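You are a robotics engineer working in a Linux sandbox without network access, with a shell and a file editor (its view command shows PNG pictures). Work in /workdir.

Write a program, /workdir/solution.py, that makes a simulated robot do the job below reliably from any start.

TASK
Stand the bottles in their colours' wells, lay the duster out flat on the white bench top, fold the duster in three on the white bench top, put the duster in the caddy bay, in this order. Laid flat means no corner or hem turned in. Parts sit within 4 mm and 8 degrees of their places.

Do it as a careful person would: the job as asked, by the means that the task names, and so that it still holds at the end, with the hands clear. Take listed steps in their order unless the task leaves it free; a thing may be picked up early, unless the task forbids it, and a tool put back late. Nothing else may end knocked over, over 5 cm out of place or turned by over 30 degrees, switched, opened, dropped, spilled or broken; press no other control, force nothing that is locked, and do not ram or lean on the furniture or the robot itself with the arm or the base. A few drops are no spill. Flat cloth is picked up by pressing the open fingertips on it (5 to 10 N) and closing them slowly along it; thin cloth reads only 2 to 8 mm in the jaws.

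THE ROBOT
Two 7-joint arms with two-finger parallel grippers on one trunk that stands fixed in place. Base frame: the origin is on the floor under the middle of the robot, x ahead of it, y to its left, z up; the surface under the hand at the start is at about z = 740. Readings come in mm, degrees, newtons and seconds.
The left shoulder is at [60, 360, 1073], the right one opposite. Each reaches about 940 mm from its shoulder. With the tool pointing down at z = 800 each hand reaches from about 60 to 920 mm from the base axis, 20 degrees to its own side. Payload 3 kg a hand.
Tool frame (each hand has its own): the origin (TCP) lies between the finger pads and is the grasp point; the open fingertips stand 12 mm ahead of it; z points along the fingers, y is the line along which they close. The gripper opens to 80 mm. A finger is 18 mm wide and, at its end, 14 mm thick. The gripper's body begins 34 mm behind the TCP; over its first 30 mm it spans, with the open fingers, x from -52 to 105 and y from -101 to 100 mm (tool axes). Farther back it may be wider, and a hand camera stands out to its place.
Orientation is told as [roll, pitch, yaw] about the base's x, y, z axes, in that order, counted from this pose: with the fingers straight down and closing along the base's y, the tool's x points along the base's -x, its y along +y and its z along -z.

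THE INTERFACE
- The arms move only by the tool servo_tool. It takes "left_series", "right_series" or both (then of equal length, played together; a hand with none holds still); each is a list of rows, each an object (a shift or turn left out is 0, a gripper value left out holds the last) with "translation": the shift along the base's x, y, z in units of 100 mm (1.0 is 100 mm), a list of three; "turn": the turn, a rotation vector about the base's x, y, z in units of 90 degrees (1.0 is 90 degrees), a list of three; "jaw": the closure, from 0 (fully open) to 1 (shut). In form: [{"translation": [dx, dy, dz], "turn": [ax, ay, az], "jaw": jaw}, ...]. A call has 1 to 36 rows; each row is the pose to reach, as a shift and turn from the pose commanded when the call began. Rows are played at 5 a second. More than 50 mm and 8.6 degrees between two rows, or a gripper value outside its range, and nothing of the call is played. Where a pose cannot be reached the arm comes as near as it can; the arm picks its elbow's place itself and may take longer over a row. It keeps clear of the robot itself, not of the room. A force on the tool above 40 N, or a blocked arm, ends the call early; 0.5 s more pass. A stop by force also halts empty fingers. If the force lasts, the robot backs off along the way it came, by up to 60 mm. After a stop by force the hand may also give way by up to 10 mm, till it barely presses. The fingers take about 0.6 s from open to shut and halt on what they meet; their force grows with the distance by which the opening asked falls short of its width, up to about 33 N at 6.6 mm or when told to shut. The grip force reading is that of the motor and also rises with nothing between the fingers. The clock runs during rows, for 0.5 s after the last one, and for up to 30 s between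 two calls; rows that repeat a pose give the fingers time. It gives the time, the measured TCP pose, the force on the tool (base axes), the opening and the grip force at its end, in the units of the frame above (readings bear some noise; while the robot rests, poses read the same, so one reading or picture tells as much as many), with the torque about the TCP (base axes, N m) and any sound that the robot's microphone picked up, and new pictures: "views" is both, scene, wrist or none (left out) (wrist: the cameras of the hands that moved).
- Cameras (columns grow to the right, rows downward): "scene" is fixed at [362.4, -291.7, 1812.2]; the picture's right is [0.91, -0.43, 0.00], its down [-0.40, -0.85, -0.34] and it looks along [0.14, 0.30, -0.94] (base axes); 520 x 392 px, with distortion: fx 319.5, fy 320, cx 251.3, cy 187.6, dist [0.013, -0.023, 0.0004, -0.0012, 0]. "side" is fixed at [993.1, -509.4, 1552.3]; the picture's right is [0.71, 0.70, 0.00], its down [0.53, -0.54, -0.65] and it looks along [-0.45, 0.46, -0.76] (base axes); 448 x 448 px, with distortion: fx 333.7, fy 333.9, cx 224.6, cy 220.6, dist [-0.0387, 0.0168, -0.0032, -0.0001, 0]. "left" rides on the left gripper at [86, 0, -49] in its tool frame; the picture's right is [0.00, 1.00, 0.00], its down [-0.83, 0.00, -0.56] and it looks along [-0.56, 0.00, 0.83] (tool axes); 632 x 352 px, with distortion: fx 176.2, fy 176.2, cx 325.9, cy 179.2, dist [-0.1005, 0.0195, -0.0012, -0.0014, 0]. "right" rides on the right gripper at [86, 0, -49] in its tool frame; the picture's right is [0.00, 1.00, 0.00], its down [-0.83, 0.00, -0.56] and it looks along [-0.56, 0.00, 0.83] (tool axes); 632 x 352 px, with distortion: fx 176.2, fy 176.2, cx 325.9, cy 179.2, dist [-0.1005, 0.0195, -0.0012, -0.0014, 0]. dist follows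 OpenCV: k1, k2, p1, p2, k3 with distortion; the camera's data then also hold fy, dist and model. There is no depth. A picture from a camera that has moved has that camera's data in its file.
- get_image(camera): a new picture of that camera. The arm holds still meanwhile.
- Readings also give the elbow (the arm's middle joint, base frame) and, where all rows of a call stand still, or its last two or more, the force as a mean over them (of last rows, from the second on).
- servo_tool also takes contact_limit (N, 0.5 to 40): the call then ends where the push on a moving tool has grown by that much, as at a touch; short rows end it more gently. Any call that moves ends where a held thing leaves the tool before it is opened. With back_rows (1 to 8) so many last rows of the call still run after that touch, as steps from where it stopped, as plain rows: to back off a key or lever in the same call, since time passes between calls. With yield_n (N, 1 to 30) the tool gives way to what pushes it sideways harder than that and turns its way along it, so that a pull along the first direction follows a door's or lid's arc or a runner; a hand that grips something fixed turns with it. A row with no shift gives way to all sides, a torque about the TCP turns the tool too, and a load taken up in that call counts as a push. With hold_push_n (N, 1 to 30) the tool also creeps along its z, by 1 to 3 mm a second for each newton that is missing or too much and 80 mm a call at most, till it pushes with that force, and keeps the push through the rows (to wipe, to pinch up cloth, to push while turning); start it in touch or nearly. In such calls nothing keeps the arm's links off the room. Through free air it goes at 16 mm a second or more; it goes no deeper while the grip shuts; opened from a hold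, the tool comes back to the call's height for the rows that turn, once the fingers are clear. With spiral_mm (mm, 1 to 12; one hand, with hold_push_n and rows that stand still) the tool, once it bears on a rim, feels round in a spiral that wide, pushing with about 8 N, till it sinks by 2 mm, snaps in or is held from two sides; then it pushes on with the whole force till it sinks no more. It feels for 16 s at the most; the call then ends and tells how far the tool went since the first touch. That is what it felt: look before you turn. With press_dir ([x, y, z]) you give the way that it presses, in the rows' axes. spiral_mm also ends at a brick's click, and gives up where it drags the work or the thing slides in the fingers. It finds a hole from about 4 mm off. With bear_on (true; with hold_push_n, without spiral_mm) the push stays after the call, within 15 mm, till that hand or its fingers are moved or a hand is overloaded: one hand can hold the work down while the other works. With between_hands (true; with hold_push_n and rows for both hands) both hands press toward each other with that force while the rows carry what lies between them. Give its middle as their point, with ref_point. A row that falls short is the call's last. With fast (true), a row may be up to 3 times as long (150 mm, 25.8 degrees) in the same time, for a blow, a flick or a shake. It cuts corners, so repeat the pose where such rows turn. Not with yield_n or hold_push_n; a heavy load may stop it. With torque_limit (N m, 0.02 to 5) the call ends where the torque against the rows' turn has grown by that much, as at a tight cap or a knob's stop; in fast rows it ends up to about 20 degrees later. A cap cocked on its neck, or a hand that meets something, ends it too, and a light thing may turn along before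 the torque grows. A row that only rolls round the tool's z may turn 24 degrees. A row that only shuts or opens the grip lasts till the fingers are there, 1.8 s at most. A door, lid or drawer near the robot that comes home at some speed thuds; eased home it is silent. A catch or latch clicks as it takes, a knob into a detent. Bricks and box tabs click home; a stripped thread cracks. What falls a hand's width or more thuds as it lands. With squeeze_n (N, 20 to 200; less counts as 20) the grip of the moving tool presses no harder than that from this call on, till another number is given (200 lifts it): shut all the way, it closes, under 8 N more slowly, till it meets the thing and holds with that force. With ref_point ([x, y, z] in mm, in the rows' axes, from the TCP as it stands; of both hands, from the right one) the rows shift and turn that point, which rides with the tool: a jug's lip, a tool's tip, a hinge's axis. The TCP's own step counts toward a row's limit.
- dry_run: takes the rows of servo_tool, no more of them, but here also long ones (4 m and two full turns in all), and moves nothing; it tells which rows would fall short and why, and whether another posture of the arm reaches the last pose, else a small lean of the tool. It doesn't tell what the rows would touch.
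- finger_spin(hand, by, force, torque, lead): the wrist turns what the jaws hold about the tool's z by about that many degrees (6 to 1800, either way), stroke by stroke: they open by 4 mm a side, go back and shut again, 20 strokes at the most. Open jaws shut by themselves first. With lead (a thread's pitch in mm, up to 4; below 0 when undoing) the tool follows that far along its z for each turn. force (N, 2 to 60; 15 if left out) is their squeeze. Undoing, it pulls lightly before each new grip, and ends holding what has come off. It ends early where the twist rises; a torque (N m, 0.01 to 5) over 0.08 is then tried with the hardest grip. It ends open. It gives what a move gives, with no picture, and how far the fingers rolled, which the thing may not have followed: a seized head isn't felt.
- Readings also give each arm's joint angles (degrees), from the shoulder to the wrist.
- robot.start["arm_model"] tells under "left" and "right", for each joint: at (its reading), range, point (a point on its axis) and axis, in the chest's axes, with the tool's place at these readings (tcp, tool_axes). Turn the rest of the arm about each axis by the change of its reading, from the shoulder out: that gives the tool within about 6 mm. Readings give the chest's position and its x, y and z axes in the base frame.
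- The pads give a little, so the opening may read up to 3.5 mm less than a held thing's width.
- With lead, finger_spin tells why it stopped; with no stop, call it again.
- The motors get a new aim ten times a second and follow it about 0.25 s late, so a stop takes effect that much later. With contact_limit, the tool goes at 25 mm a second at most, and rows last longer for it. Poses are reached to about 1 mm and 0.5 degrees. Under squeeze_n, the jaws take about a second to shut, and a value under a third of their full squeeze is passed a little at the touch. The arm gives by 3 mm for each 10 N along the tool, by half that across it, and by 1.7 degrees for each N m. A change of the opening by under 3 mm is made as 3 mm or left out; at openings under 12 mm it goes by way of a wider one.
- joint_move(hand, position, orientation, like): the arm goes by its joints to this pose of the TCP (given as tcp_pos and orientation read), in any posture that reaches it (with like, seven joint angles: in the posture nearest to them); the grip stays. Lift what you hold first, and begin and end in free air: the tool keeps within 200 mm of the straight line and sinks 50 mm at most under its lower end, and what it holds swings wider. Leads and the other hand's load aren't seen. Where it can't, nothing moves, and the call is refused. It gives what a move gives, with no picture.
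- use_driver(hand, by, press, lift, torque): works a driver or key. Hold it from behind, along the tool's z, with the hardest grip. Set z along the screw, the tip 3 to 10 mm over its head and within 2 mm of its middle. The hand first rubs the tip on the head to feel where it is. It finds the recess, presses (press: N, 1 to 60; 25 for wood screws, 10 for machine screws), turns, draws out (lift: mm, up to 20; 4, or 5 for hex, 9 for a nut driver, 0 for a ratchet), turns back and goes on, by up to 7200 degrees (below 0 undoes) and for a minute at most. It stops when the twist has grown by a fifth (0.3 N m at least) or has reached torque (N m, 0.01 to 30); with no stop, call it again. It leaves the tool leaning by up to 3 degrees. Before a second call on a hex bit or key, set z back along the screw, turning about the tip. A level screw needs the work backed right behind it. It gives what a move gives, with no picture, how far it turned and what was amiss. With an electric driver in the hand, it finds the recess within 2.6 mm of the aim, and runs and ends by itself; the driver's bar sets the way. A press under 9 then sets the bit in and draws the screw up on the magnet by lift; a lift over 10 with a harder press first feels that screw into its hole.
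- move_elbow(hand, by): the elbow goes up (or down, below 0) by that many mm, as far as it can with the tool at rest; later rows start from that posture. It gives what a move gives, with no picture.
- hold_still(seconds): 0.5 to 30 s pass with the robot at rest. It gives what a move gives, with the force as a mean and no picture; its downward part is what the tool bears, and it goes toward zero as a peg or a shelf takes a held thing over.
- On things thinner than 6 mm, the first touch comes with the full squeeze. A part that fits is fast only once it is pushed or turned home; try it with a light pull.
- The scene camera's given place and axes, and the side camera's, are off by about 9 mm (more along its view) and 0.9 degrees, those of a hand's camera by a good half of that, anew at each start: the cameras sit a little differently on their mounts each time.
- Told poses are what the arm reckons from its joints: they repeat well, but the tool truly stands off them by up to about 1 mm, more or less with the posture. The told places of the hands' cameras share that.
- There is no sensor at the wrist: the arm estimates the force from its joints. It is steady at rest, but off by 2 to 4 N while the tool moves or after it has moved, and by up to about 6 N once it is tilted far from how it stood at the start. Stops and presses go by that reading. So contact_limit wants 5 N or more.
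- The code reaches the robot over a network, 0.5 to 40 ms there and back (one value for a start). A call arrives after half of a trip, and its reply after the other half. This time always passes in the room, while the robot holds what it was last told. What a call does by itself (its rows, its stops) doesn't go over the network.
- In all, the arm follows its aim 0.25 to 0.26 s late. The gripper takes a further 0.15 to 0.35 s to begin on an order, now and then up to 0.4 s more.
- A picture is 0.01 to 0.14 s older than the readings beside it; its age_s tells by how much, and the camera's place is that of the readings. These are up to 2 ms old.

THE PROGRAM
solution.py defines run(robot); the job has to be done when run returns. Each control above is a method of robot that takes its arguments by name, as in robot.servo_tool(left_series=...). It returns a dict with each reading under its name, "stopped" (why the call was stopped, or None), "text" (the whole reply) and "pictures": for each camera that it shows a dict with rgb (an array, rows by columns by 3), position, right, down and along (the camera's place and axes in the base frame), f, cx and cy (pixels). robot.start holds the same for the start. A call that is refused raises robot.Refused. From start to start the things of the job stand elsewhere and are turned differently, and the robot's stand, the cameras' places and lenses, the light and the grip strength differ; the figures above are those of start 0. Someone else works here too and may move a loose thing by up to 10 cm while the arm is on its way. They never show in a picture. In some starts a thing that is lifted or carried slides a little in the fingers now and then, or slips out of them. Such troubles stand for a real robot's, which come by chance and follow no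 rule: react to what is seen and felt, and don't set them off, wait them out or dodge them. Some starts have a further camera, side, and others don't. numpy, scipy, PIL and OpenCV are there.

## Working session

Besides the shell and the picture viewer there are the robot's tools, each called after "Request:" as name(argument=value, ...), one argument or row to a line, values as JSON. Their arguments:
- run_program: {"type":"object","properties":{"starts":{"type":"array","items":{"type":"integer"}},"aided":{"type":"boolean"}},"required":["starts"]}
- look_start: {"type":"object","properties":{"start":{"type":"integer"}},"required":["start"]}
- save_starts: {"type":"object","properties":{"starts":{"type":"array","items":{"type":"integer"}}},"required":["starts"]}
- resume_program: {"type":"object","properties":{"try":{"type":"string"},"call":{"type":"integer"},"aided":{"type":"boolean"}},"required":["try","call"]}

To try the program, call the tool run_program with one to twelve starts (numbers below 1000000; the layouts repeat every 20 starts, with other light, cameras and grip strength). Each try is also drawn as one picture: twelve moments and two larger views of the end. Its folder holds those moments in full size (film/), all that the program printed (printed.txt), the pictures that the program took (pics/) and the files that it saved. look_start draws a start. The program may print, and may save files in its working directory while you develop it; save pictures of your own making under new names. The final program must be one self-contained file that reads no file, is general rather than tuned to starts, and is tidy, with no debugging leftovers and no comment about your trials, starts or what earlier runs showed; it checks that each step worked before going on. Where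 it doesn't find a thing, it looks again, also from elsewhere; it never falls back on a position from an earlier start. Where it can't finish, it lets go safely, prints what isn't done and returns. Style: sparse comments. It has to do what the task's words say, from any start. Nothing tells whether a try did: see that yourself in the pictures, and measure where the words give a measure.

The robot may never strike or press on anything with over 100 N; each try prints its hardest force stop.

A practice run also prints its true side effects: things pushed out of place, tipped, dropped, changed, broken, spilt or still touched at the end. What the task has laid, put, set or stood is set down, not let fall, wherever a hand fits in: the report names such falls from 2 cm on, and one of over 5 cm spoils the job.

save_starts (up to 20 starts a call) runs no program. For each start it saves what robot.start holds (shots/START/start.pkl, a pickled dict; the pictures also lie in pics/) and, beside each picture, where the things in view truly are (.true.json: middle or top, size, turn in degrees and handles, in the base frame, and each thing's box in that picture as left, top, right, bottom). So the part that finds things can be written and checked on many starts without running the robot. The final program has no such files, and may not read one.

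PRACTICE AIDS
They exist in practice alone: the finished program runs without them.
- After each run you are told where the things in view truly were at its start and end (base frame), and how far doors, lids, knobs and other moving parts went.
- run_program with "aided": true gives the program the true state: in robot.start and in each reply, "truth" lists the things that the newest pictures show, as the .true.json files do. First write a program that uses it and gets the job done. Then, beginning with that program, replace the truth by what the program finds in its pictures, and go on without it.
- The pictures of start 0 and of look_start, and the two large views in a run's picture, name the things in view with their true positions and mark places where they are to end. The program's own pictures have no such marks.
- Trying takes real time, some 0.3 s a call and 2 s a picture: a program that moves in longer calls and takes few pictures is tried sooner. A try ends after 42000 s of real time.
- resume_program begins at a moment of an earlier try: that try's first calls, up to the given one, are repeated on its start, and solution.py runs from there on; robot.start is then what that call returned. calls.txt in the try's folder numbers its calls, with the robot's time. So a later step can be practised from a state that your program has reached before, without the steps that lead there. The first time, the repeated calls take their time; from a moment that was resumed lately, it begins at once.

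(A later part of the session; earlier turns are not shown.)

```bash
cd /workdir; cat src/e_bottles.py; cat src/z_run.py
```

```text
class BottleWork:
    """Takes the bottles by their caps and stands them in their wells."""

    def __init__(self, arms, bench):
        self.arms, self.bench = arms, bench

    def seated(self, colour):
        bottle = self.bench.bottles[colour]
        return bool(bottle and bottle.upright() and bottle.at(0)[2] < CADDY_FLOOR + 12
                    and np.linalg.norm(bottle.at(40)[:2] - self.bench.caddy.well(colour)) < 14)

    def run(self):
        bench, tries = self.bench, dict.fromkeys(HUES, 0)
        while waiting := [colour for colour in HUES if not self.seated(colour) and tries[colour] < 20]:
            seen = [bench.bottles[colour] for colour in waiting if bench.bottles[colour]]
            if len(seen) < len(waiting):
                lost = next(colour for colour in waiting if not bench.bottles[colour])
                tries[lost] += 5
                bench.survey(60 if tries[lost] % 2 else -50)
                continue
            bottle = min(seen, key=lambda b: (b.upright(), np.linalg.norm(b.cap[:2] - SHOULDER['right'])))
            tries[bottle.colour] += 1
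            try:
                self.advance(bottle)
                if not all(map(self.seated, HUES)):
                    continue
            except Retry:
                self.let_go()
            bench.survey()
        if waiting := [colour for colour in HUES if not self.seated(colour)]:
            raise Failed('not in its well: ' + ', '.join(waiting))

    def confirm(self):
        """Looks whether the bottles still stand in their wells, and puts back those that don't."""
        bench, views = self.bench, self.bench.look_into_caddy()
        for colour in HUES:
            seen = bench.home(colour).fitted(views, STANDING)
            bench.bottles[colour] = seen if seen.quality > 0.48 else None
        if not all(map(self.seated, HUES)):
            bench.survey()
            self.run()

    def advance(self, bottle):
        """Brings a bottle one step on: onto its foot, within the right hand's reach, or into its well."""
        arms, bench, colour = self.arms, self.bench, bottle.colour
        if not bottle.upright():
            return self.stand_up(bottle)
        well, yaw = bench.caddy.well(colour), self.free_yaw(bottle)
        if np.linalg.norm(bottle.cap[:2] - SHOULDER['right']) < 765:
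            arms.ready('right')
            for pitch in easy_pitches('right', (0, 8, 12, -12, 20), well, bottle.cap):
                over_well = [pose(well, z, 0, pitch) for z in (HOVER_Z + 20, CADDY_FLOOR + CAP_HEIGHT)]
                if arms.reaches({'right': self.approach('right', bottle.cap, yaw, pitch) + over_well}):
                    if self.pick('right', bottle, yaw, pitch):
                        self.insert(colour)
                    return None
        return self.relay(bottle, bench.free_spot(bottle.cap[:2], 75, HANDS, colour, reach=700))

    def relay(self, bottle, spot):
        yaw = self.free_yaw(bottle)
        for hand in nearest_hands(bottle.cap):
            self.arms.ready(hand)
            for pitch in easy_pitches(hand, (0, -12, 12, -24, 24, -36), spot, bottle.cap):
                ends = [pose(xy, bottle.cap[2], yaw, pitch) for xy in (bottle.cap, spot)]
                if self.arms.reaches({hand: self.approach(hand, bottle.cap, yaw, pitch) + ends}):
                    if self.pick(hand, bottle, yaw, pitch):
                        self.set_down(hand, self.carry(hand, bottle.colour, spot, yaw))
                    return
        raise Retry

    def free_yaw(self, bottle):
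        def room(yaw):
            fingers = bottle.cap[:2] + np.outer((-45, 45), toward(yaw + 90))
            return min(20, self.bench.finger_room(fingers, bottle.cap[2], bottle.colour))
        return max((0, 30, -30, 60, -60), key=room)

    def approach(self, hand, xy, yaw, pitch):
        """Waypoints to a place over the bottles; long ways lead past the leaflet on the robot's side."""
        here, goal = self.arms.pose(hand), pose(xy, HOVER_Z, yaw, pitch)
        way = [self.arms.raised(hand, max(here[2], HOVER_Z))]
        if abs(goal[1] - here[1]) > 250:
            x = min(goal[0], self.bench.edge + 380)
            way.append(pose((x, goal[1] - 30 * np.sign(goal[1] - here[1])), HOVER_Z + 15, yaw, pitch))
        return way + [goal]

    def pick(self, hand, bottle, yaw, pitch):
        """Grips the cap; tells whether it did, or found that the bottle stands elsewhere by now."""
        arms, bench, colour = self.arms, self.bench, bottle.colour
        views = bench.look({hand: self.approach(hand, bottle.cap, yaw, pitch)}, opening=64)
        self.track(views)
        seen = bench.bottles[colour] = self.standing(bench.bottles[colour], views)
        if np.linalg.norm(seen.cap[:2] - bottle.cap[:2]) > 12:
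            return False
        grip = pose(seen.cap, seen.cap[2], yaw, pitch)
        arms.move({hand: grip + 43 * UP})
        if not arms.move({hand: grip}, step=5, contact_limit=8, rest=1, views='wrist'):
            raise Retry
        seen = self.standing(seen, [bench.view(hand)])
        if np.linalg.norm(seen.cap - grip[:3]) > 12:
            raise Retry
        if np.linalg.norm(seen.cap - arms.pose(hand)[:3]) > 1.5:
            arms.move({hand: pose(seen.cap, seen.cap[2], yaw, pitch)}, step=5)
        self.grip(hand)
        return True

    def standing(self, bottle, views):
        """The bottle as these views show it: flat on its foot, or else leaning."""
        seen = Bottle(bottle.colour, at_height(bottle.cap, self.bench.floor(bottle.cap) + CAP_HEIGHT)).fitted(views, STANDING)
        if seen.quality < 0.5:
            seen = bottle.fitted(views, LYING)
        if seen.quality < 0.5:
            raise Retry
        return seen

    def track(self, views):
        """Looks for the standing bottles that aren't in these views where they were."""
        for colour, bottle in self.bench.bottles.items():
            if bottle and bottle.upright() and not self.seated(colour):
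                if bottle.fitted(views, STANDING, (1,)).quality < 0.5:
                    found = find_bottle(views, colour, Grid(bottle.cap[:2] - 150, bottle.cap[:2] + 150, 3.0))
                    if found and found.quality > 0.7:
                        self.bench.bottles[colour] = found

    def grip(self, hand, width=27, leeway=7):
        self.arms.stay([hand], opening=0, squeeze_n=200)
        if abs(self.arms.width(hand) - width) > leeway:
            raise Retry

    def shift(self, hand, way, **options):
        if not self.arms.move({hand: way}, **options) or self.arms.width(hand) < 18:
            raise Retry

    def carry(self, hand, colour, goal, yaw):
        """Carries the held bottle as low as the things in its way allow; gives it as it then hangs."""
        here = self.arms.pose(hand)
        for lift in (16, 80, 180):
            way = self.bench.route(hand, here[:2], goal, self.bench.clearance(lift, colour))
            if way is not None and (lift > 60 or self.bench.caddy.distance(here[:2]) > 0):
                break
        else:
            way = [here, goal]
        z = BENCH + CAP_HEIGHT + lift
        poses = [pose(here, z, *here[3:])] + [pose(xy, z, yaw, here[4]) for xy in way[1:]]
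        self.shift(hand, poses, step=[20] + [32] * (len(way) - 1), rest=1, views='wrist')
        return self.in_hand(hand, colour)

    def in_hand(self, hand, colour):
        views, expected = [self.bench.view(hand)], Bottle(colour, self.arms.pose(hand)[:3])
        held = expected.fitted(views, (4, 4, 10, 10, 10), (5, 3, 2, 1))
        if held.quality < 0.5:
            raise Retry
        return held if held.lean() > 2 else expected.fitted(views, (3, 3, 8, 0, 0))

    def has_slid(self, hand, held):
        return held.lean() > 3 or (np.abs(held.cap - self.arms.pose(hand)[:3]) > (4, 4, 7)).any()

    def standing_pose(self, hand, held, foot):
        """The hand's pose in which the bottle that it holds stands upright on that foot."""
        here = self.arms.pose(hand)
        righting = Rotation.align_vectors([(0, 0, 1)], [held.axis])[0]
        yaw, pitch, roll = (righting * Rotation.from_euler('ZYX', here[3:], degrees=True)).as_euler('ZYX', degrees=True)
        return np.r_[foot + righting.apply(here[:3] - held.at(0)), wrist_yaw(hand, yaw), pitch, roll]

    def set_down(self, hand, held):
        foot = at_height(held.cap, BENCH)
        goal = self.standing_pose(hand, held, foot)
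        self.shift(hand, goal + 7 * UP, step=20)
        self.arms.move({hand: goal - 10 * UP}, step=1.5, contact_limit=5)
        self.release(hand)
        self.bench.bottles[held.colour] = Bottle(held.colour, foot + (0, 0, CAP_HEIGHT))

    def release(self, hand):
        arms, opening = self.arms, min(max(self.arms.width(hand) + 22, 54), 80)
        arms.stay([hand], opening=opening)
        arms.move({hand: self.retreat(arms.pose(hand))}, step=25, opening=opening, rest=1)

    @staticmethod
    def retreat(place):
        back = place - np.r_[45 * tool_axes(place)[:, 2], 0, 0, 0]
        return [back, pose(back, max(back[2], HOVER_Z + 10), *place[3:])]

    def let_go(self):
        """Lowers whatever is held till it bears, and takes the hands off it."""
        arms = self.arms
        arms.stay(HANDS, 3)
        for hand in HANDS:
            if 8 < arms.width(hand) < 52:
                arms.move({hand: arms.raised(hand, BENCH + 22)}, step=2.5, contact_limit=5)
            if arms.pose(hand)[2] < TRAVEL_Z - 20:
                self.release(hand)

    def insert(self, colour):
        arms, bench, caddy, hand = self.arms, self.bench, self.bench.caddy, 'right'
        beside = bench.free_spot(caddy.place((caddy.wells[colour][0], CADDY_HALF[1] + 55)), 50, [hand], colour)
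        if caddy.distance(arms.pose(hand)) > caddy.distance(beside) + 20:
            held = self.carry(hand, colour, beside, 0)
            if self.has_slid(hand, held):
                return self.set_down(hand, held)
        for _ in range(3):
            held = self.carry(hand, colour, caddy.place(caddy.wells[colour] + (0, 85)), 0)
            views = [bench.view(hand)]
            well = fit_well(views, colour, caddy.well(colour))
            if well is None:
                caddy.follow(views)
                continue
            caddy.middle = caddy.middle + well - caddy.well(colour)
            goal, depth = self.standing_pose(hand, held, at_height(well, CADDY_FLOOR)), CADDY_TOP - CADDY_FLOOR
            over = pose(goal, max(goal[2] + depth + 14, arms.pose(hand)[2]), *goal[3:])
            self.shift(hand, [pose(held.cap, *over[2:]), over], step=30)
            arms.move({hand: [goal + rise * UP for rise in (depth + 3, depth - 8, 10, -9)]},
                      step=(5, 2, 5, 1.6), contact_limit=7)
            if arms.width(hand) < 18:
                raise Retry
            if arms.pose(hand)[2] < goal[2] + 19:
                self.release(hand)
                bench.bottles[colour] = bench.home(colour)
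                if not stands_in_well([bench.view(hand)], bench.home(colour)):
                    raise Retry
                return None
            self.shift(hand, over, step=15)
        self.set_down(hand, self.carry(hand, colour, beside, 0))
        raise Retry

    def stand_up(self, bottle):
        """Swings a fallen bottle up by its cap; where there is no room for that, it is laid elsewhere first."""
        arms, bench = self.arms, self.bench
        hand = nearest_hands(bottle.at(70))[0]
        arms.ready(hand)
        bottle = bench.bottles[bottle.colour] = self.lying(hand, bottle)
        if bottle.upright():
            return
        arms.ready(hand)
        if not self.can_swing(hand, bottle):
            self.make_room(hand, bottle)
            return
        over, near, grip, *arc = self.swing(hand, bottle)
        bottle = bottle.fitted(bench.look({hand: [over, near]}, opening=64), LEVEL)
        over, near, grip, *arc = self.swing(hand, bottle)
        if bottle.quality < 0.5 or not arms.move({hand: [near, grip]}, step=5, contact_limit=10):
            raise Retry
        self.grip(hand)
        self.shift(hand, arc, step=20, rest=1, views='wrist')
        self.set_down(hand, self.in_hand(hand, bottle.colour))
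        arms.park(hand)

    def lying(self, hand, bottle):
        """The fallen bottle as two looks from above its axis show it."""
        bench, middle, yaw = self.bench, bottle.at(70)[:2], (heading(bottle.axis) + 90) % 180 - 90
        views = [bench.look({hand: self.approach(hand, middle + run * toward(yaw), yaw, 5)}, opening=76)[0] for run in (0, 80)]
        seen = bottle.fitted(views, LYING)
        if seen.quality < 0.6:
            seen = find_bottle(views, bottle.colour, Grid(middle - 220, middle + 220, 3.0)) or seen
        if seen.quality < 0.4:
            raise Retry
        level = bench.floor(seen.at(70)) + BOTTLE_RADIUS
        if seen.at(70)[2] > level + 9:
            return seen
        return type(seen)(seen.colour, at_height(seen.cap, level), at_height(seen.axis, 0)).fitted(views, LEVEL)

    @staticmethod
    def swing(hand, bottle):
        yaw, along = wrist_yaw(hand, heading(bottle.axis)), unit(bottle.axis[:2])
        length = CAP_HEIGHT + 4
        way = [pose(bottle.at(length), z, yaw, 35) for z in (HOVER_Z, BENCH + 80, BENCH + BOTTLE_RADIUS + 1)]
        for angle in range(0, 91, 15):
            cos, sin = toward(angle)
            way.append(pose(bottle.at(0)[:2] + along * length * cos,
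                            BENCH + 12 + length * sin + BOTTLE_RADIUS * cos, yaw, 35 - angle))
        return way

    def swing_room(self, colour, feet, along):
        """The room that is left round bottle and hand in a swing from each of these feet."""
        rooms = [feet[..., 0] + min(150 * along[0], 0) - self.bench.edge - 40]
        for lift, needs in ((0, {0: 40, 80: 70, 170: 95}), (70, {-90: 80, 0: 105, 100: 105, 260: 50})):
            free = self.bench.obstacles(lift, colour)
            rooms += [WORKSPACE.read(free, feet + height * along) - need for height, need in needs.items()]
        return np.min(rooms, 0)

    def can_swing(self, hand, bottle):
        way = self.swing(hand, bottle)
        return (max(bottle.at(0)[2], bottle.cap[2]) < BENCH + 30
                and self.swing_room(bottle.colour, bottle.at(0)[:2], unit(bottle.axis[:2])) > 0
                and self.arms.reaches({hand: way + self.retreat(way[-1])}))

    def open_places(self, hand, bottle):
        """Places where the bottle could be swung up, the best first."""
        feet, places = WORKSPACE.xy[self.bench.caddy.local(WORKSPACE.xy)[..., 1] > CADDY_HALF[1]], []
        for along in toward(np.arange(-120, 121, 30)).T:
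            radius = np.linalg.norm(feet + 70 * along - SHOULDER[hand], axis=1)
            cost = (np.abs(radius - 540) + 0.3 * np.linalg.norm(feet - bottle.at(0)[:2], axis=1)
                    + 30 * np.maximum(25 - self.swing_room(bottle.colour, feet, along), 0))
            cap = at_height(feet[cost.argmin()] + CAP_HEIGHT * along, BENCH + BOTTLE_RADIUS)
            places.append((cost.min(), Bottle(bottle.colour, cap, (*along, 0))))
        return (place for _, place in sorted(places, key=lambda entry: entry[0]) if self.can_swing(hand, place))

    def holds(self, hand, bottle, sign):
        """Grips from above on a fallen bottle, along or against its axis, with nothing else in the jaws."""
        bench, side, rise = self.bench, across(unit(bottle.axis[:2])), 90 - bottle.lean()
        gaps, parts = itertools.product((14, 5), repeat=2), ((70, 44.5), (90, 44.5), (40, 44.5), (135, 27))
        for (left, right), (height, width) in itertools.product(gaps, parts):
            xy, z = bottle.at(height)[:2] + (left - right) / 2 * side, bottle.at(height)[2] + width / 8
            grip, opening = pose(xy, z, wrist_yaw(hand, heading(sign * bottle.axis)), -sign * rise / 2), width + left + right
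            reach = (opening / 2 + 14 + max(CADDY_TOP - z - 13, 0)) * side
            jaws = np.linspace(xy - reach, xy + reach, 40)[:, None] + np.outer((-9, 9), across(side))
            if sign * rise > -25 and bench.finger_room(jaws, z - 12, bottle.colour) > 2 and bench.off_leaflet(grip):
                yield Hold(grip, opening, height, width)

    def crowding(self, colour, *places):
        area = np.concatenate([under_hand(place) for place in places])
        return [other for other in self.bench.others(colour) if other.upright() and other.distance(area).min() < 8]

    def make_room(self, hand, bottle):
        """Lays a fallen bottle in the open, or else takes a bottle that hinders this out of the way, or rolls it free."""
        colour, hindering, grippable = bottle.colour, [], False
        for sign in sorted((1, -1), key=lambda sign: -sign * bottle.axis[:2] @ toward(MIDDLE_YAW[hand] / 2)):
            hold = min(self.holds(hand, bottle, sign), key=lambda hold: len(self.crowding(colour, hold.pose)), default=None)
            if hold and self.arms.reaches({hand: [hold.pose + 170 * UP, hold.pose]}):
                if crowd := self.crowding(colour, hold.pose):
                    hindering.append(crowd)
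                elif any(self.lay_at(hand, bottle, place, hold, sign) for place in self.open_places(hand, bottle)):
                    return
                else:
                    grippable = True
        if grippable:
            hindering = [[other] for other in self.bench.others(colour) if other.upright() and not self.seated(other.colour)]
        if hindering:
            self.clear_away(min(hindering, key=len)[0], bottle)
        else:
            self.roll(hand, bottle)

    def clear_away(self, other, fallen):
        bench = self.bench
        if self.seated(other.colour) or bench.caddy.distance(fallen.at(70)) < 30:
            self.relay(other, bench.free_spot((bench.edge + 340, 150), 70, HANDS, other.colour))
        else:
            self.advance(other)

    def lay_at(self, hand, bottle, place, hold, sign):
        """Lifts a fallen bottle as it lies to another place; tells whether the arm could reach both."""
        arms, grip = self.arms, hold.pose
        goal = pose(place.at(hold.height), place.cap[2] + 4, wrist_yaw(hand, heading(sign * place.axis)), -grip[4])
        over, beyond = (pose(end, HOVER_Z + 10, *end[3:]) for end in (grip, goal))
        if not arms.reaches({hand: [over, grip, over, beyond, goal]}):
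            return False
        arms.move({hand: over}, opening=hold.opening)
        arms.move({hand: [grip + 50 * UP, grip]}, step=(5, 2.5), contact_limit=10)
        if arms.pose(hand)[2] > grip[2] + 4:
            arms.move({hand: over}, step=20)
            self.roll(hand, bottle)
            return True
        self.grip(hand, hold.width, 2.5)
        self.shift(hand, [over, beyond, goal + 30 * UP], step=(15, 30, 20))
        arms.move({hand: goal - 8 * UP}, step=2, contact_limit=6)
        self.release(hand)
        self.bench.bottles[bottle.colour] = place
        return True

    def roll(self, hand, bottle):
        """Rolls a fallen bottle a little way off what it lies against, under the shut fingertips."""
        arms, bench, colour, middle = self.arms, self.bench, bottle.colour, bottle.at(60)

        def room(side):
            xy = np.array([bottle.at(height)[:2] + 15 * side for height in (5, 55, 105)])
            return min(bench.finger_room(xy, BENCH, colour), WORKSPACE.read(bench.clearance(200), xy).min() - 30)

        side = max((across(unit(sign * bottle.axis[:2])) for sign in (1, -1)), key=room)
        top, stroke = middle[2] + BOTTLE_RADIUS / np.linalg.norm(bottle.axis[:2]), pose(36 * side, 0)
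        touches = [pose(middle[:2] - 3 * side, top + 22, yaw) for yaw in sorted(range(-90, 91, 15), key=abs)]
        for touch in sorted(filter(bench.off_leaflet, touches), key=lambda p: len(self.crowding(colour, p, p + stroke))):
            over = pose(touch, HOVER_Z + 10, touch[3])
            if arms.reaches({hand: [over, touch]}):
                if crowd := self.crowding(colour, touch, touch + stroke):
                    return self.clear_away(crowd[0], bottle)
                arms.move({hand: [over, touch + 20 * UP, touch]}, opening=0, step=(45, 15, 5))
                arms.bear_down([hand], 6)
                arms.move({hand: arms.pose(hand) + stroke}, step=3, hold_push_n=6, contact_limit=14)
                arms.move({hand: arms.raised(hand, over[2])}, step=20, rest=5)
                return None
        raise Retry


def run(robot):
    arms = Arms(robot)
    bench = Bench(arms)
    bottles, duster = BottleWork(arms, bench), DusterWork(arms, bench)
    work, undone = bottles, 'the bottles are not all in their wells, and the duster is not put away'
    try:
        bench.explore()
        bottles.run()
        work, undone = duster, 'the duster does not lie folded in the bay'
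        duster.run()
        work, undone = bottles, 'a bottle has left its well'
        bottles.confirm()
    except Exception as trouble:
        print(f'Not done: {undone} ({str(trouble) or type(trouble).__name__}).')
        with contextlib.suppress(robot.Refused):
            work.let_go()
    arms.park(*HANDS)
```

```bash
cd /workdir; cat src/a_motion.py src/d_bench.py; cat src/run_s.py; cat build.sh
```

```text
"""Stands the bottles in their wells, lays the duster flat, folds it in three and puts it in the caddy bay.

A pose is (x, y, z, yaw, pitch, roll) of a tool point in the base frame, in mm and degrees.
"""
import contextlib
import itertools
from collections import namedtuple

import cv2
import numpy as np
from scipy import ndimage
from scipy.optimize import least_squares
from scipy.sparse.csgraph import dijkstra
from scipy.spatial.transform import Rotation

HANDS = ('left', 'right')
OTHER = {'left': 'right', 'right': 'left'}
SHOULDER = {'left': np.array([60.0, 360.0]), 'right': np.array([60.0, -360.0])}
MIDDLE_YAW = {'left': -50.0, 'right': 75.0}
PARK = {'left': [430, 460, 1080, 0, 0, 0], 'right': [430, -440, 1080, 0, 0, 0]}
POSTURE = [0, -30, 0, 145, 0, 65, 0]
PADS = np.array([[1.0, -44.8, 1.1], [1.0, 44.8, 1.1]])
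HAND_OUTLINE = np.array([(x, side * y) for x, y in ((-52, 25), (-32, 100), (32, 100), (105, 30)) for side in (-1, 1)])
UP = np.array([0.0, 0.0, 1.0, 0.0, 0.0, 0.0])
BENCH = 740.0
HOVER_Z, TRAVEL_Z = BENCH + 188, BENCH + 340

HUES = {'red': 4, 'yellow': 45, 'green': 132, 'blue': 221}
SATURATIONS = {'red': 0.68, 'yellow': 0.78, 'green': 0.46, 'blue': 0.6}
# Bottle sections: bottom height and radius, top height and radius, whether coloured.
BOTTLE = ((0.5, 22.4, 48, 22.6, 1), (48, 23.0, 98, 23.0, 0), (98, 22.6, 104, 22.6, 1), (104, 22.6, 118, 11.5, 1),
          (118, 11.0, 127, 11.0, 1), (126.8, 13.7, 143, 13.7, 0), (143, 6.0, 156, 6.0, 0))
BOTTLE_RADIUS, CAP_HEIGHT = 23.0, 131.0
STANDING, LEVEL, LYING = (20, 20, 0, 0, 0), (20, 20, 0, 20, 0), (30, 30, 20, 40, 30)
CADDY_HALF, CADDY_TOP, CADDY_FLOOR = np.array([160.0, 112.5]), 794.0, 744.0
WELL_RADIUS, WELL_PITCH, WELL_ROW = 31.5, 77.3, -73.5
BAY_ROW, BAY_HALF = 37.0, np.array([155.0, 70.0])
DUSTER_LENGTH, DUSTER_WIDTH, PINCH = 270.0, 243.0, 30.0

# A pinch beside a corner: how far along the side, how much cloth lies under the outer finger, and the opening.
Bite = namedtuple('Bite', 'run inset opening')
# A grip on a fallen bottle: the hand's pose and opening, how far from the foot, and the bottle's width there.
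Hold = namedtuple('Hold', 'pose opening height width')


class Failed(Exception):
    """A step that cannot be finished."""


class Retry(Exception):
    """A move did not go as planned: let go, look again and start the step anew."""


def unit(v):
    return np.asarray(v, float) / max(np.linalg.norm(v), 1e-9)


def heading(v):
    return np.degrees(np.arctan2(v[1], v[0]))


def toward(degrees):
    return np.array([np.cos(np.radians(degrees)), np.sin(np.radians(degrees))])


def across(v):
    return np.array([-v[1], v[0]])


def at_height(xy, z):
    xy = np.asarray(xy, float)
    return np.concatenate([xy[..., :2], np.full(xy.shape[:-1] + (1,), z)], -1)


def pose(xy, z, yaw=0.0, pitch=0.0, roll=0.0):
    return np.array([xy[0], xy[1], z, yaw, pitch, roll], float)


def tool_axes(p):
    return Rotation.from_euler('ZYX', p[3:], degrees=True).as_matrix() @ np.diag([-1.0, 1.0, -1.0])


def under_hand(p):
    return p[:2] + np.linspace(HAND_OUTLINE[:, None], HAND_OUTLINE, 5).reshape(-1, 2) @ tool_axes(p)[:2, :2].T


def wrist_yaw(hand, yaw):
    return (yaw - MIDDLE_YAW[hand] + 180) % 360 - 180 + MIDDLE_YAW[hand]


def easy_pitches(hand, pitches, *places):
    """Those pitches of the hand at which the arm is neither cramped nor stretched at any of these places."""
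    radii = [np.linalg.norm(xy[:2] - SHOULDER[hand]) for xy in places]
    return [pitch for pitch in pitches if all(283 < radius + 3.5 * pitch < 790 for radius in radii)]


def nearest_hands(xy):
    return sorted(HANDS, key=lambda hand: np.linalg.norm(xy[:2] - SHOULDER[hand]))


class Arms:
    """Moves the hands through poses and keeps the latest readings."""

    def __init__(self, robot):
        self.robot, self.now = robot, robot.start

    def pose(self, hand):
        roll, pitch, yaw = self.now[hand + '_orientation']
        return np.array([*self.now[hand + '_tcp_pos'], wrist_yaw(hand, yaw), pitch, roll], float)

    def raised(self, hand, z):
        p = self.pose(hand)
        return pose(p, z, *p[3:])

    def width(self, hand):
        return self.now[hand + '_gripper_width']

    def force(self, hand):
        return np.array(self.now[hand + '_contact_force'], float)

    def series(self, hand, poses, opening=None):
        start = self.pose(hand)
        jaw = {} if opening is None else {'jaw': 1 - opening / 80}
        rows, turn = [], np.zeros(3)
        for p in poses:
            short = Rotation.from_matrix(tool_axes(p) @ tool_axes(start).T).as_rotvec(degrees=True)
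            turn = min((short, short - 360 * unit(short)), key=lambda way: np.linalg.norm(way - turn))
            rows.append({'translation': ((p[:3] - start[:3]) / 100).tolist(), 'turn': (turn / 90).tolist(), **jaw})
        return rows

    def subdivide(self, ways, step, turn):
        """Rows (row, hand, pose) that take the hands through their waypoints together."""
        marks = np.array([[self.pose(hand), *np.atleast_2d(way)] for hand, way in ways.items()]).swapaxes(0, 1)
        rows = []
        for a, b, limit in zip(marks, marks[1:], np.broadcast_to(step, len(marks) - 1)):
            shift, swing = np.linalg.norm((b - a).reshape(-1, 2, 3), axis=2).max(0)
            rows += list(np.linspace(a, b, 1 + int(np.ceil(max(shift / limit, swing / turn, 0.1))))[1:])
        return np.array(rows)

    def reaches(self, ways):
        rows = self.subdivide(ways, 250, 45)
        series = {hand + '_series': self.series(hand, rows[:, k]) for k, hand in enumerate(ways)}
        try:
            return not any('short' in key for key in self.robot.dry_run(**series))
        except self.robot.Refused:
            return False

    def move(self, ways, step=45.0, turn=7.5, opening=None, rest=0, views='none', **options):
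        """Plays the waypoints of one or both hands; tells whether they got to the end."""
        rows = self.subdivide(ways, step, turn)
        rows = np.concatenate([rows] + [rows[-1:]] * rest)
        while len(rows):
            small_turn = np.abs(rows[:36, :, 3:] - rows[0, :, 3:]).sum(2).max(1) < 160
            part, rows = np.split(rows, [int(np.cumprod(small_turn).sum())])
            series = {hand + '_series': self.series(hand, part[:, k], opening) for k, hand in enumerate(ways)}
            self.now = self.robot.servo_tool(**series, views='none' if len(rows) else views, **options)
            missed = max(np.linalg.norm(self.pose(hand)[:3] - part[-1, k, :3]) for k, hand in enumerate(ways))
            if self.now['stopped'] or missed > (4.5 if any('out of reach' in key for key in self.now) else 15):
                return False
        return True

    def stay(self, hands, rows=1, opening=None, **options):
        row = {} if opening is None else {'jaw': 1 - opening / 80}
        self.now = self.robot.servo_tool(**{hand + '_series': [row] * rows for hand in hands}, **options)

    def bear_down(self, hands, push):
        for _ in range(4):
            self.stay(hands, 6, hold_push_n=push)
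            if all(self.force(hand)[2] > push - 2 for hand in hands):
                break

    def twist(self, hand):
        return abs(self.now[hand + '_joint angles'][2])

    def ease(self, hand):
        """Lifts a hand whose arm is cramped or stretched, by a way that the arm can follow."""
        here = self.pose(hand)
        outward = here[:2] - SHOULDER[hand]
        shift = np.clip(500 - np.linalg.norm(outward), -100, 100) * unit(outward)
        ways = [{hand: [pose(here[:2] + moved * shift, z, here[3], *tilted * here[4:]) for z in (max(here[2], HOVER_Z), 1030)]}
                for moved, tilted in ((1, 0), (1, 1), (0, 0))]
        self.move(next(filter(self.reaches, ways), ways[0]))

    def park(self, *hands):
        """Takes the hands out of the way, and the arms back to an upright posture."""
        def away(hand):
            return np.abs(self.pose(hand) - PARK[hand]).max() > 10

        ways = {hand: [self.raised(hand, max(self.pose(hand)[2], 1030)), PARK[hand]] for hand in hands if away(hand)}
        if ways and not self.move(ways):
            for hand in ways:
                self.ease(hand)
        for hand in hands:
            if self.pose(hand)[2] > BENCH + 130 and (away(hand) or self.twist(hand) > 35):
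                with contextlib.suppress(self.robot.Refused):
                    self.now = self.robot.joint_move(hand=hand, position=PARK[hand][:3], orientation=[0, 0, 0], like=POSTURE)

    def ready(self, hand):
        self.park(OTHER[hand], *[hand] * (self.twist(hand) > 50))


class Bench:
    """What has been seen of the bench and the things on it, and the ways between them."""

    SURVEY = (((400, 400, 15), (420, -400, 15)), ((470, 170, 20), (470, -130, 20)),
              ((560, 150, -5), (560, -150, -5)), ((640, 330, 25), (620, -330, 25)))

    def __init__(self, arms):
        self.arms = arms
        self.mounts = {hand: np.zeros(6) for hand in HANDS}
        self.edge = self.caddy = self.leaflet = self.cloth = None
        self.bottles = {}

    def view(self, hand):
        picture = self.arms.now.get('pictures', {}).get(hand)
        if picture is None:
            picture = self.arms.robot.get_image(camera=hand)['pictures'][hand]
        return View(picture, self.arms.pose(hand), self.arms.width(hand), self.mounts[hand])

    def look(self, ways, **options):
        self.arms.move(ways, rest=2, views='wrist', **options)
        return [self.view(hand) for hand in ways]

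    def sweep(self, shift=0):
        arms = self.arms
        arms.move({hand: arms.raised(hand, TRAVEL_Z) for hand in HANDS})
        return [view for stations in self.SURVEY for view in self.look(
            {hand: pose((x + shift, y), TRAVEL_Z, 0, pitch) for hand, (x, y, pitch) in zip(HANDS, stations)}, opening=80)]

    def explore(self):
        """Calibrates the hand cameras on their finger pads and on the wells, and finds everything."""
        for shift in (0, 60, -50):
            views, pads = self.sweep(shift), {}
            for k, hand in enumerate(HANDS):
                pads[hand] = find_pads(views[k::2])
                if pads[hand] is not None:
                    self.mounts[hand] = least_squares(lambda m: mount_error(views[k], pads[hand], m), np.zeros(6)).x
                views[k::2] = [View(view.picture, view.hand_pose, 80, self.mounts[hand]) for view in views[k::2]]
            wells, self.edge = find_wells(views[1::2]), find_edge(views)
            if not any(found is None for found in (wells, self.edge, *pads.values())):
                break
        else:
            raise Failed('the caddy or the edge of the bench was not found')
        row = np.mean(list(wells.values()), 0)
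        close = [self.look({'right': pose(row + offset, HOVER_Z, yaw, pitch)})[0]
                 for offset, yaw, pitch in (((0, 40), 75, 10), ((0, -40), -75, 10), ((50, 0), 0, 25))]
        self.mounts['right'], wells = fit_mount(close, pads['right'], self.mounts['right'], wells)
        self.caddy = Caddy(wells, views[1::2])
        self.take_stock(views)

    def take_stock(self, views):
        self.leaflet = find_leaflet(views, self.edge, self.caddy)
        for colour in HUES:
            home = self.home(colour)
            self.bottles[colour] = home if stands_in_well(views, home) else find_bottle(views, colour)
        self.cloth = cloth_mask(views, WORKSPACE, self.caddy, BENCH + 10)
        if self.bottles['red']:
            self.cloth &= self.bottles['red'].distance(WORKSPACE.xy) > 8

    def home(self, colour):
        return Bottle(colour, at_height(self.caddy.well(colour), CADDY_FLOOR + CAP_HEIGHT))

    def survey(self, shift=0):
        self.arms.park(*HANDS)
        views = self.sweep(shift)
        self.caddy.follow(views[1::2])
        self.take_stock(views)

    def look_into_caddy(self):
        arms, caddy = self.arms, self.caddy
        if not arms.move({'right': arms.raised('right', 990)}):
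            arms.park('right')
        views = [self.look({'right': pose(caddy.place(local), 990, 0, pitch)}, opening=80)[0]
                 for local, pitch in (((-20, 110), 10), ((140, 10), 30))]
        caddy.follow(views)
        return views

    def obstacles(self, lift=0, without=None):
        """For each cell, how far it is from whatever stands higher than lift."""
        grid = WORKSPACE
        blocked = self.cloth.astype(np.uint8) * (lift < 60)
        blocked[-1] = 1
        if self.leaflet is not None:
            beside = unit(self.leaflet[3] - self.leaflet[0]) * np.array([[-25], [-130], [130], [25]])
            cv2.fillConvexPoly(blocked, ((self.leaflet + beside - grid.low) / grid.cell)[:, ::-1].astype(np.int32), 1)
        distances = [grid.cell * (ndimage.distance_transform_edt(blocked == 0) - ndimage.distance_transform_edt(blocked))]
        if lift < 60:
            distances.append(self.caddy.distance(grid.xy))
        distances += [bottle.distance(grid.xy) for bottle in self.others(without) if bottle.cap[2] + 30 > BENCH + lift]
        return np.min(distances, 0)

    def clearance(self, lift=0, without=None):
        return np.minimum(self.obstacles(lift, without), WORKSPACE.xy[..., 0] - self.edge)

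    def off_leaflet(self, place):
        return WORKSPACE.read(self.obstacles(200), under_hand(place)).min() > -0.45 * (min(place[2] - BENCH, 60) + 34)

    def others(self, colour):
        return [bottle for bottle in self.bottles.values() if bottle and bottle.colour != colour]

    def finger_room(self, xy, z, colour):
        """How far these points are from the other bottles and, below its top, from the caddy's walls."""
        walls = np.maximum(self.caddy.in_bay(xy), self.caddy.distance(xy)).min() if z < CADDY_TOP + 3 else np.inf
        return min([walls] + [other.distance(xy).min() for other in self.others(colour)])

    def floor(self, xy):
        return CADDY_FLOOR if self.caddy.distance(xy) == 0 else BENCH

    def free_spot(self, near, room, hands, without=None, reach=740):
        grid = WORKSPACE
        cost = np.linalg.norm(grid.xy - near, axis=-1) + 20 * np.maximum(room - self.clearance(0, without), 0)
        cost[self.caddy.local(grid.xy)[..., 1] < CADDY_HALF[1]] = np.inf
        for hand in hands:
            radius = np.linalg.norm(grid.xy - SHOULDER[hand], axis=-1)
            cost[(radius < 320) | (radius > reach)] = np.inf
        return grid.xy.reshape(-1, 2)[cost.argmin()]

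    def route(self, hand, start, goal, clearance):
        """Waypoints of a short way on which a carried bottle touches nothing, or None."""
        grid = WORKSPACE
        nodes = grid.xy[::10, ::10].reshape(-1, 2)
        radius = np.linalg.norm(nodes - SHOULDER[hand], axis=1)
        nodes = np.vstack([start, goal, nodes[(radius > 300) & (radius < 770) & (grid.read(clearance, nodes) > 32)]])
        lengths = np.linalg.norm(nodes[:, None] - nodes, axis=-1)
        first, second = np.nonzero(lengths < 260)
        room = grid.read(clearance, np.linspace(nodes[first], nodes[second], 30))
        costs = np.zeros_like(lengths)
        costs[first, second] = 15 + lengths[first, second] * (1 + (np.maximum(55 - room, 0) / 8) ** 3).mean(0)
        came_from = dijkstra(costs, indices=1, return_predecessors=True)[1]
        chain = [0]
        while came_from[chain[-1]] >= 0:
            chain.append(came_from[chain[-1]])
        way = nodes[chain]
        trace = np.linspace(way[:-1], way[1:], 60)
        needed = np.minimum(31, grid.read(clearance, start) - 5 + 0.2 * np.linalg.norm(trace - start, axis=-1))
        return way if len(way) > 1 and (grid.read(clearance, trace) >= needed).all() else None


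def run(robot):
    import json
    P = json.load(open('/workdir/dev/par.json'))
    run = P['runs'][P['k'] % len(P['runs'])]; P['k'] += 1; json.dump(P, open('/workdir/dev/par.json', 'w'))
    arms, bench, d = resume(robot, run); caddy, hand = bench.caddy, 'right'
    d.near = d.spot(); duster = d.look()
    d.span, d.depth = (270, 243) if duster.length > 279 else (243, 270)
    def tell(cam='left'):
        r = arms.robot.get_image(camera=cam); t = [t for t in r['truth'] if t['name'] == 'duster'][0]
        K = np.array([[*(caddy.local(np.array(k)) - (0, BAY_ROW)), k[2] - 744] for k in t['own_corners'] + [t['centre'], arms.pose(hand)[:3]]])
        o = np.argsort(-np.linalg.norm(K[:4] - K[5], axis=1))
        print('hand', *K[5].astype(int), 'tail', *K[o[:2]].mean(0).astype(int), 'mid', *K[4].astype(int), end=' | ')
    along = duster.long_axis * np.sign(duster.long_axis[1])
    place = pose(duster.middle - (d.span / 2 - 14) * along, BENCH + 19, heading(along) - 90)
    arms.move({hand: place + 140 * UP}, opening=50)
    d.pinch({hand: place}); print('w', arms.width(hand))
    yaw, end = heading(-caddy.axes[1]), 30 - d.span / 2
    lean = np.clip((np.linalg.norm(caddy.place((end, BAY_ROW)) - SHOULDER[hand]) - 303) / 3.6, -13, 0)
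    way = [pose(caddy.place((x, BAY_ROW + 3)), BENCH + z, yaw, 0, roll) for x, z, roll in eval(P['way'], dict(end=end, lean=lean, span=d.span))]
    d.carry({hand: [pose(duster.middle, BENCH + 330, place[3]), way[0]]}, step=(15, 10), rest=12)
    arms.move({'left': pose(caddy.place((0, 370)), 900, 0, 0, -50)})
    tell()
    for w in way[1:]:
        d.carry({hand: w}, step=12); tell()
    d.release([hand]); tell()
    d.near = caddy.place((0, BAY_ROW)); arms.park('left')
    Duster(bench.look_into_caddy(), d.near, caddy, CADDY_FLOOR + 10)
#!/bin/bash
cd /workdir; cat src/[a-z]_*.py > solution.py
for f in "$@"; do cat src/$f.py >> solution.py; done
python -m pyflakes solution.py 2>/dev/null | head; python -c "import ast;ast.parse(open('solution.py').read())"; wc -l solution.py
```

```bash
cd /workdir/dev; cat t60.py; cat t62.py; cat replay.py; cat ../src/exp.py; cat ../src/run_t.py; cat par.json; ls ../runs | tail -30
```

```text
from lib import *
def rect(v,c,half,z,cell=1.25):
    g=Grid(c-half,c+half,cell); uv=v.project(at_height(g.xy,z)).astype(np.float32)
    return cv2.remap(v.picture['rgb'][...,::-1].copy(),uv[...,0],uv[...,1],cv2.INTER_CUBIC)[::-1,::-1].copy()
def stages(run):
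    F=files(run,'right'); P=[hand_pose(loadpic(f)) for f in F]
    looks=[f for f,p in zip(F,P) if abs(p[2]-965)<6 and abs(p[3]-90)<4 and abs(p[4]-20)<4]
    bay=[f for f,p in zip(F,P) if abs(p[2]-990)<6 and abs(p[3])<4 and abs(p[4]-10)<4]
    out=[]
    for f,half in ((looks[-4],(155,165)),(looks[-3],(110,165)),(looks[-1],(70,165))):
        v=view(f); out.append(np.rot90(rect(v,v.hand_pose[:2]-(0,55),np.array(half),BENCH+4)))
    v=view(bay[-1]); out.append(rect(v,v.hand_pose[:2]+(20,-73),np.array((165,80)),BENCH+12))
    im=np.hstack([o[:264,:o.shape[1]//8*8] for o in out]).copy(); cv2.putText(im,run.split('start')[1],(4,14),0,0.5,(0,0,0),1); return im
if __name__=='__main__':
    L=[stages(r) for r in rundirs(*sys.argv[1:])]
    while len(L)%3: L.append(L[0]*0)
    cv2.imwrite('/tmp/o.png',np.vstack([np.hstack(L[i:i+3]) for i in range(0,len(L),3)]))
from t60 import *
L=[]
for run in rundirs(*sys.argv[1:]):
    F=files(run,'right'); P=[hand_pose(loadpic(f)) for f in F]
    bay=[f for f,p in zip(F,P) if abs(p[2]-990)<6 and abs(p[3])<4 and abs(p[4]-10)<4]
    for f in bay[1:] if len(F)>20 else bay:
        v=view(f); im=rect(v,v.hand_pose[:2]+(20,-73),np.array((165,80)),BENCH+12,1.0)[:330,:160].copy()
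        cv2.putText(im,run.split('start')[1]+' '+os.path.basename(f)[:3],(4,14),0,0.5,(0,255,255),1); L.append(im)
while len(L)%12: L.append(L[0]*0)
cv2.imwrite('/tmp/o.png',np.vstack([np.hstack(L[i:i+12]) for i in range(0,len(L),12)]))
from lib import *
class Fake:
    """Replays a run's first looks so that Bench.explore gives the same state."""
    def __init__(s,run):
        s.F={h:[f for f in files(run,h) if not os.path.basename(f).startswith('000')] for h in HANDS}
    def move(s,*a,**k): return True
    raised=move
def bench_of(run):
    f=f'/workdir/runs/{run}/state.pkl'
    if not os.path.exists(f):
        a=Fake(run); b=Bench(a)
        b.view=lambda h: view(a.F[h].pop(0),b.mounts[h])
        b.explore()
        pickle.dump(dict(mounts=b.mounts,edge=b.edge,leaflet=b.leaflet,caddy=b.caddy.__dict__,n=0),open(f,'wb'))
    return pickle.load(open(f,'rb'))
if __name__=='__main__':
    for run in rundirs(*sys.argv[1:]):
        S=bench_of(run); print(run,S['caddy']['middle'],S['edge'])
def resume(robot, run):
    S = pickle.load(open(f'/workdir/runs/{run}/state.pkl', 'rb'))
    arms = Arms(Spy(robot)); bench = Bench(arms)
    bench.mounts, bench.edge, bench.leaflet = S['mounts'], S['edge'], S['leaflet']
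    bench.caddy = Caddy.__new__(Caddy); bench.caddy.__dict__ = S['caddy']
    bench.bottles = {c: Bottle(c, at_height(bench.caddy.well(c), CADDY_FLOOR + CAP_HEIGHT)) for c in HUES}
    bench.cloth = np.linalg.norm(WORKSPACE.xy - (bench.edge + 195, 30), axis=-1) < 100
    return arms, bench, DusterWork(arms, bench)
def dus(arms, tag='', cam='scene'):
    r = arms.robot.get_image(camera=cam)
    for t in r['truth']:
        if t['name'] == 'duster':
            print(tag, np.array(t['own_corners']).astype(int).tolist(), t['lies_open'], t['top_z']); return np.array(t['own_corners'])


def run(robot):
    import json
    P = json.load(open('/workdir/dev/par.json'))
    arms, bench, d = resume(robot, P['run']); caddy, hand = bench.caddy, 'right'
    def tell(tag):
        r = arms.robot.get_image(camera='left'); t = [t for t in r['truth'] if t['name'] == 'duster'][0]
        print(tag, arms.width(hand), [[*(caddy.local(np.array(k)) - (0, BAY_ROW)).astype(int).tolist(), int(k[2] - 744)] for k in t['own_corners'] + [t['centre'], arms.pose(hand)[:3]]], t['top_z'] - 744)
        arms.robot.get_image(camera='right')
    arms.move({'left': pose(caddy.place((-60, 300)), 900, 0, 0, -50)})
    tell('down'); here = arms.pose(hand)
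    for opening, dx, dy, dz in P['steps']:
        if dx is None: arms.stay([hand], opening=opening)
        else: arms.move({hand: here + pose((dx, dy), dz)}, step=12)
        tell(f'{opening} {dz}')
{"run":"075_start255","steps":[[40,null,0,0],[40,0,0,18],[76,null,0,0],[76,0,0,60],[0,null,0,0]]}
072_start251
072_start253
073_start253
074_start253
075_start245
075_start246
075_start247
075_start249
075_start250
075_start252
075_start254
075_start255
075_start256
075_start257
075_start258
075_start259
076_start255
077_start255
078_start260
078_start261
078_start262
078_start263
078_start264
078_start265
078_start266
078_start267
078_start268
078_start269
078_start270
078_start271
```

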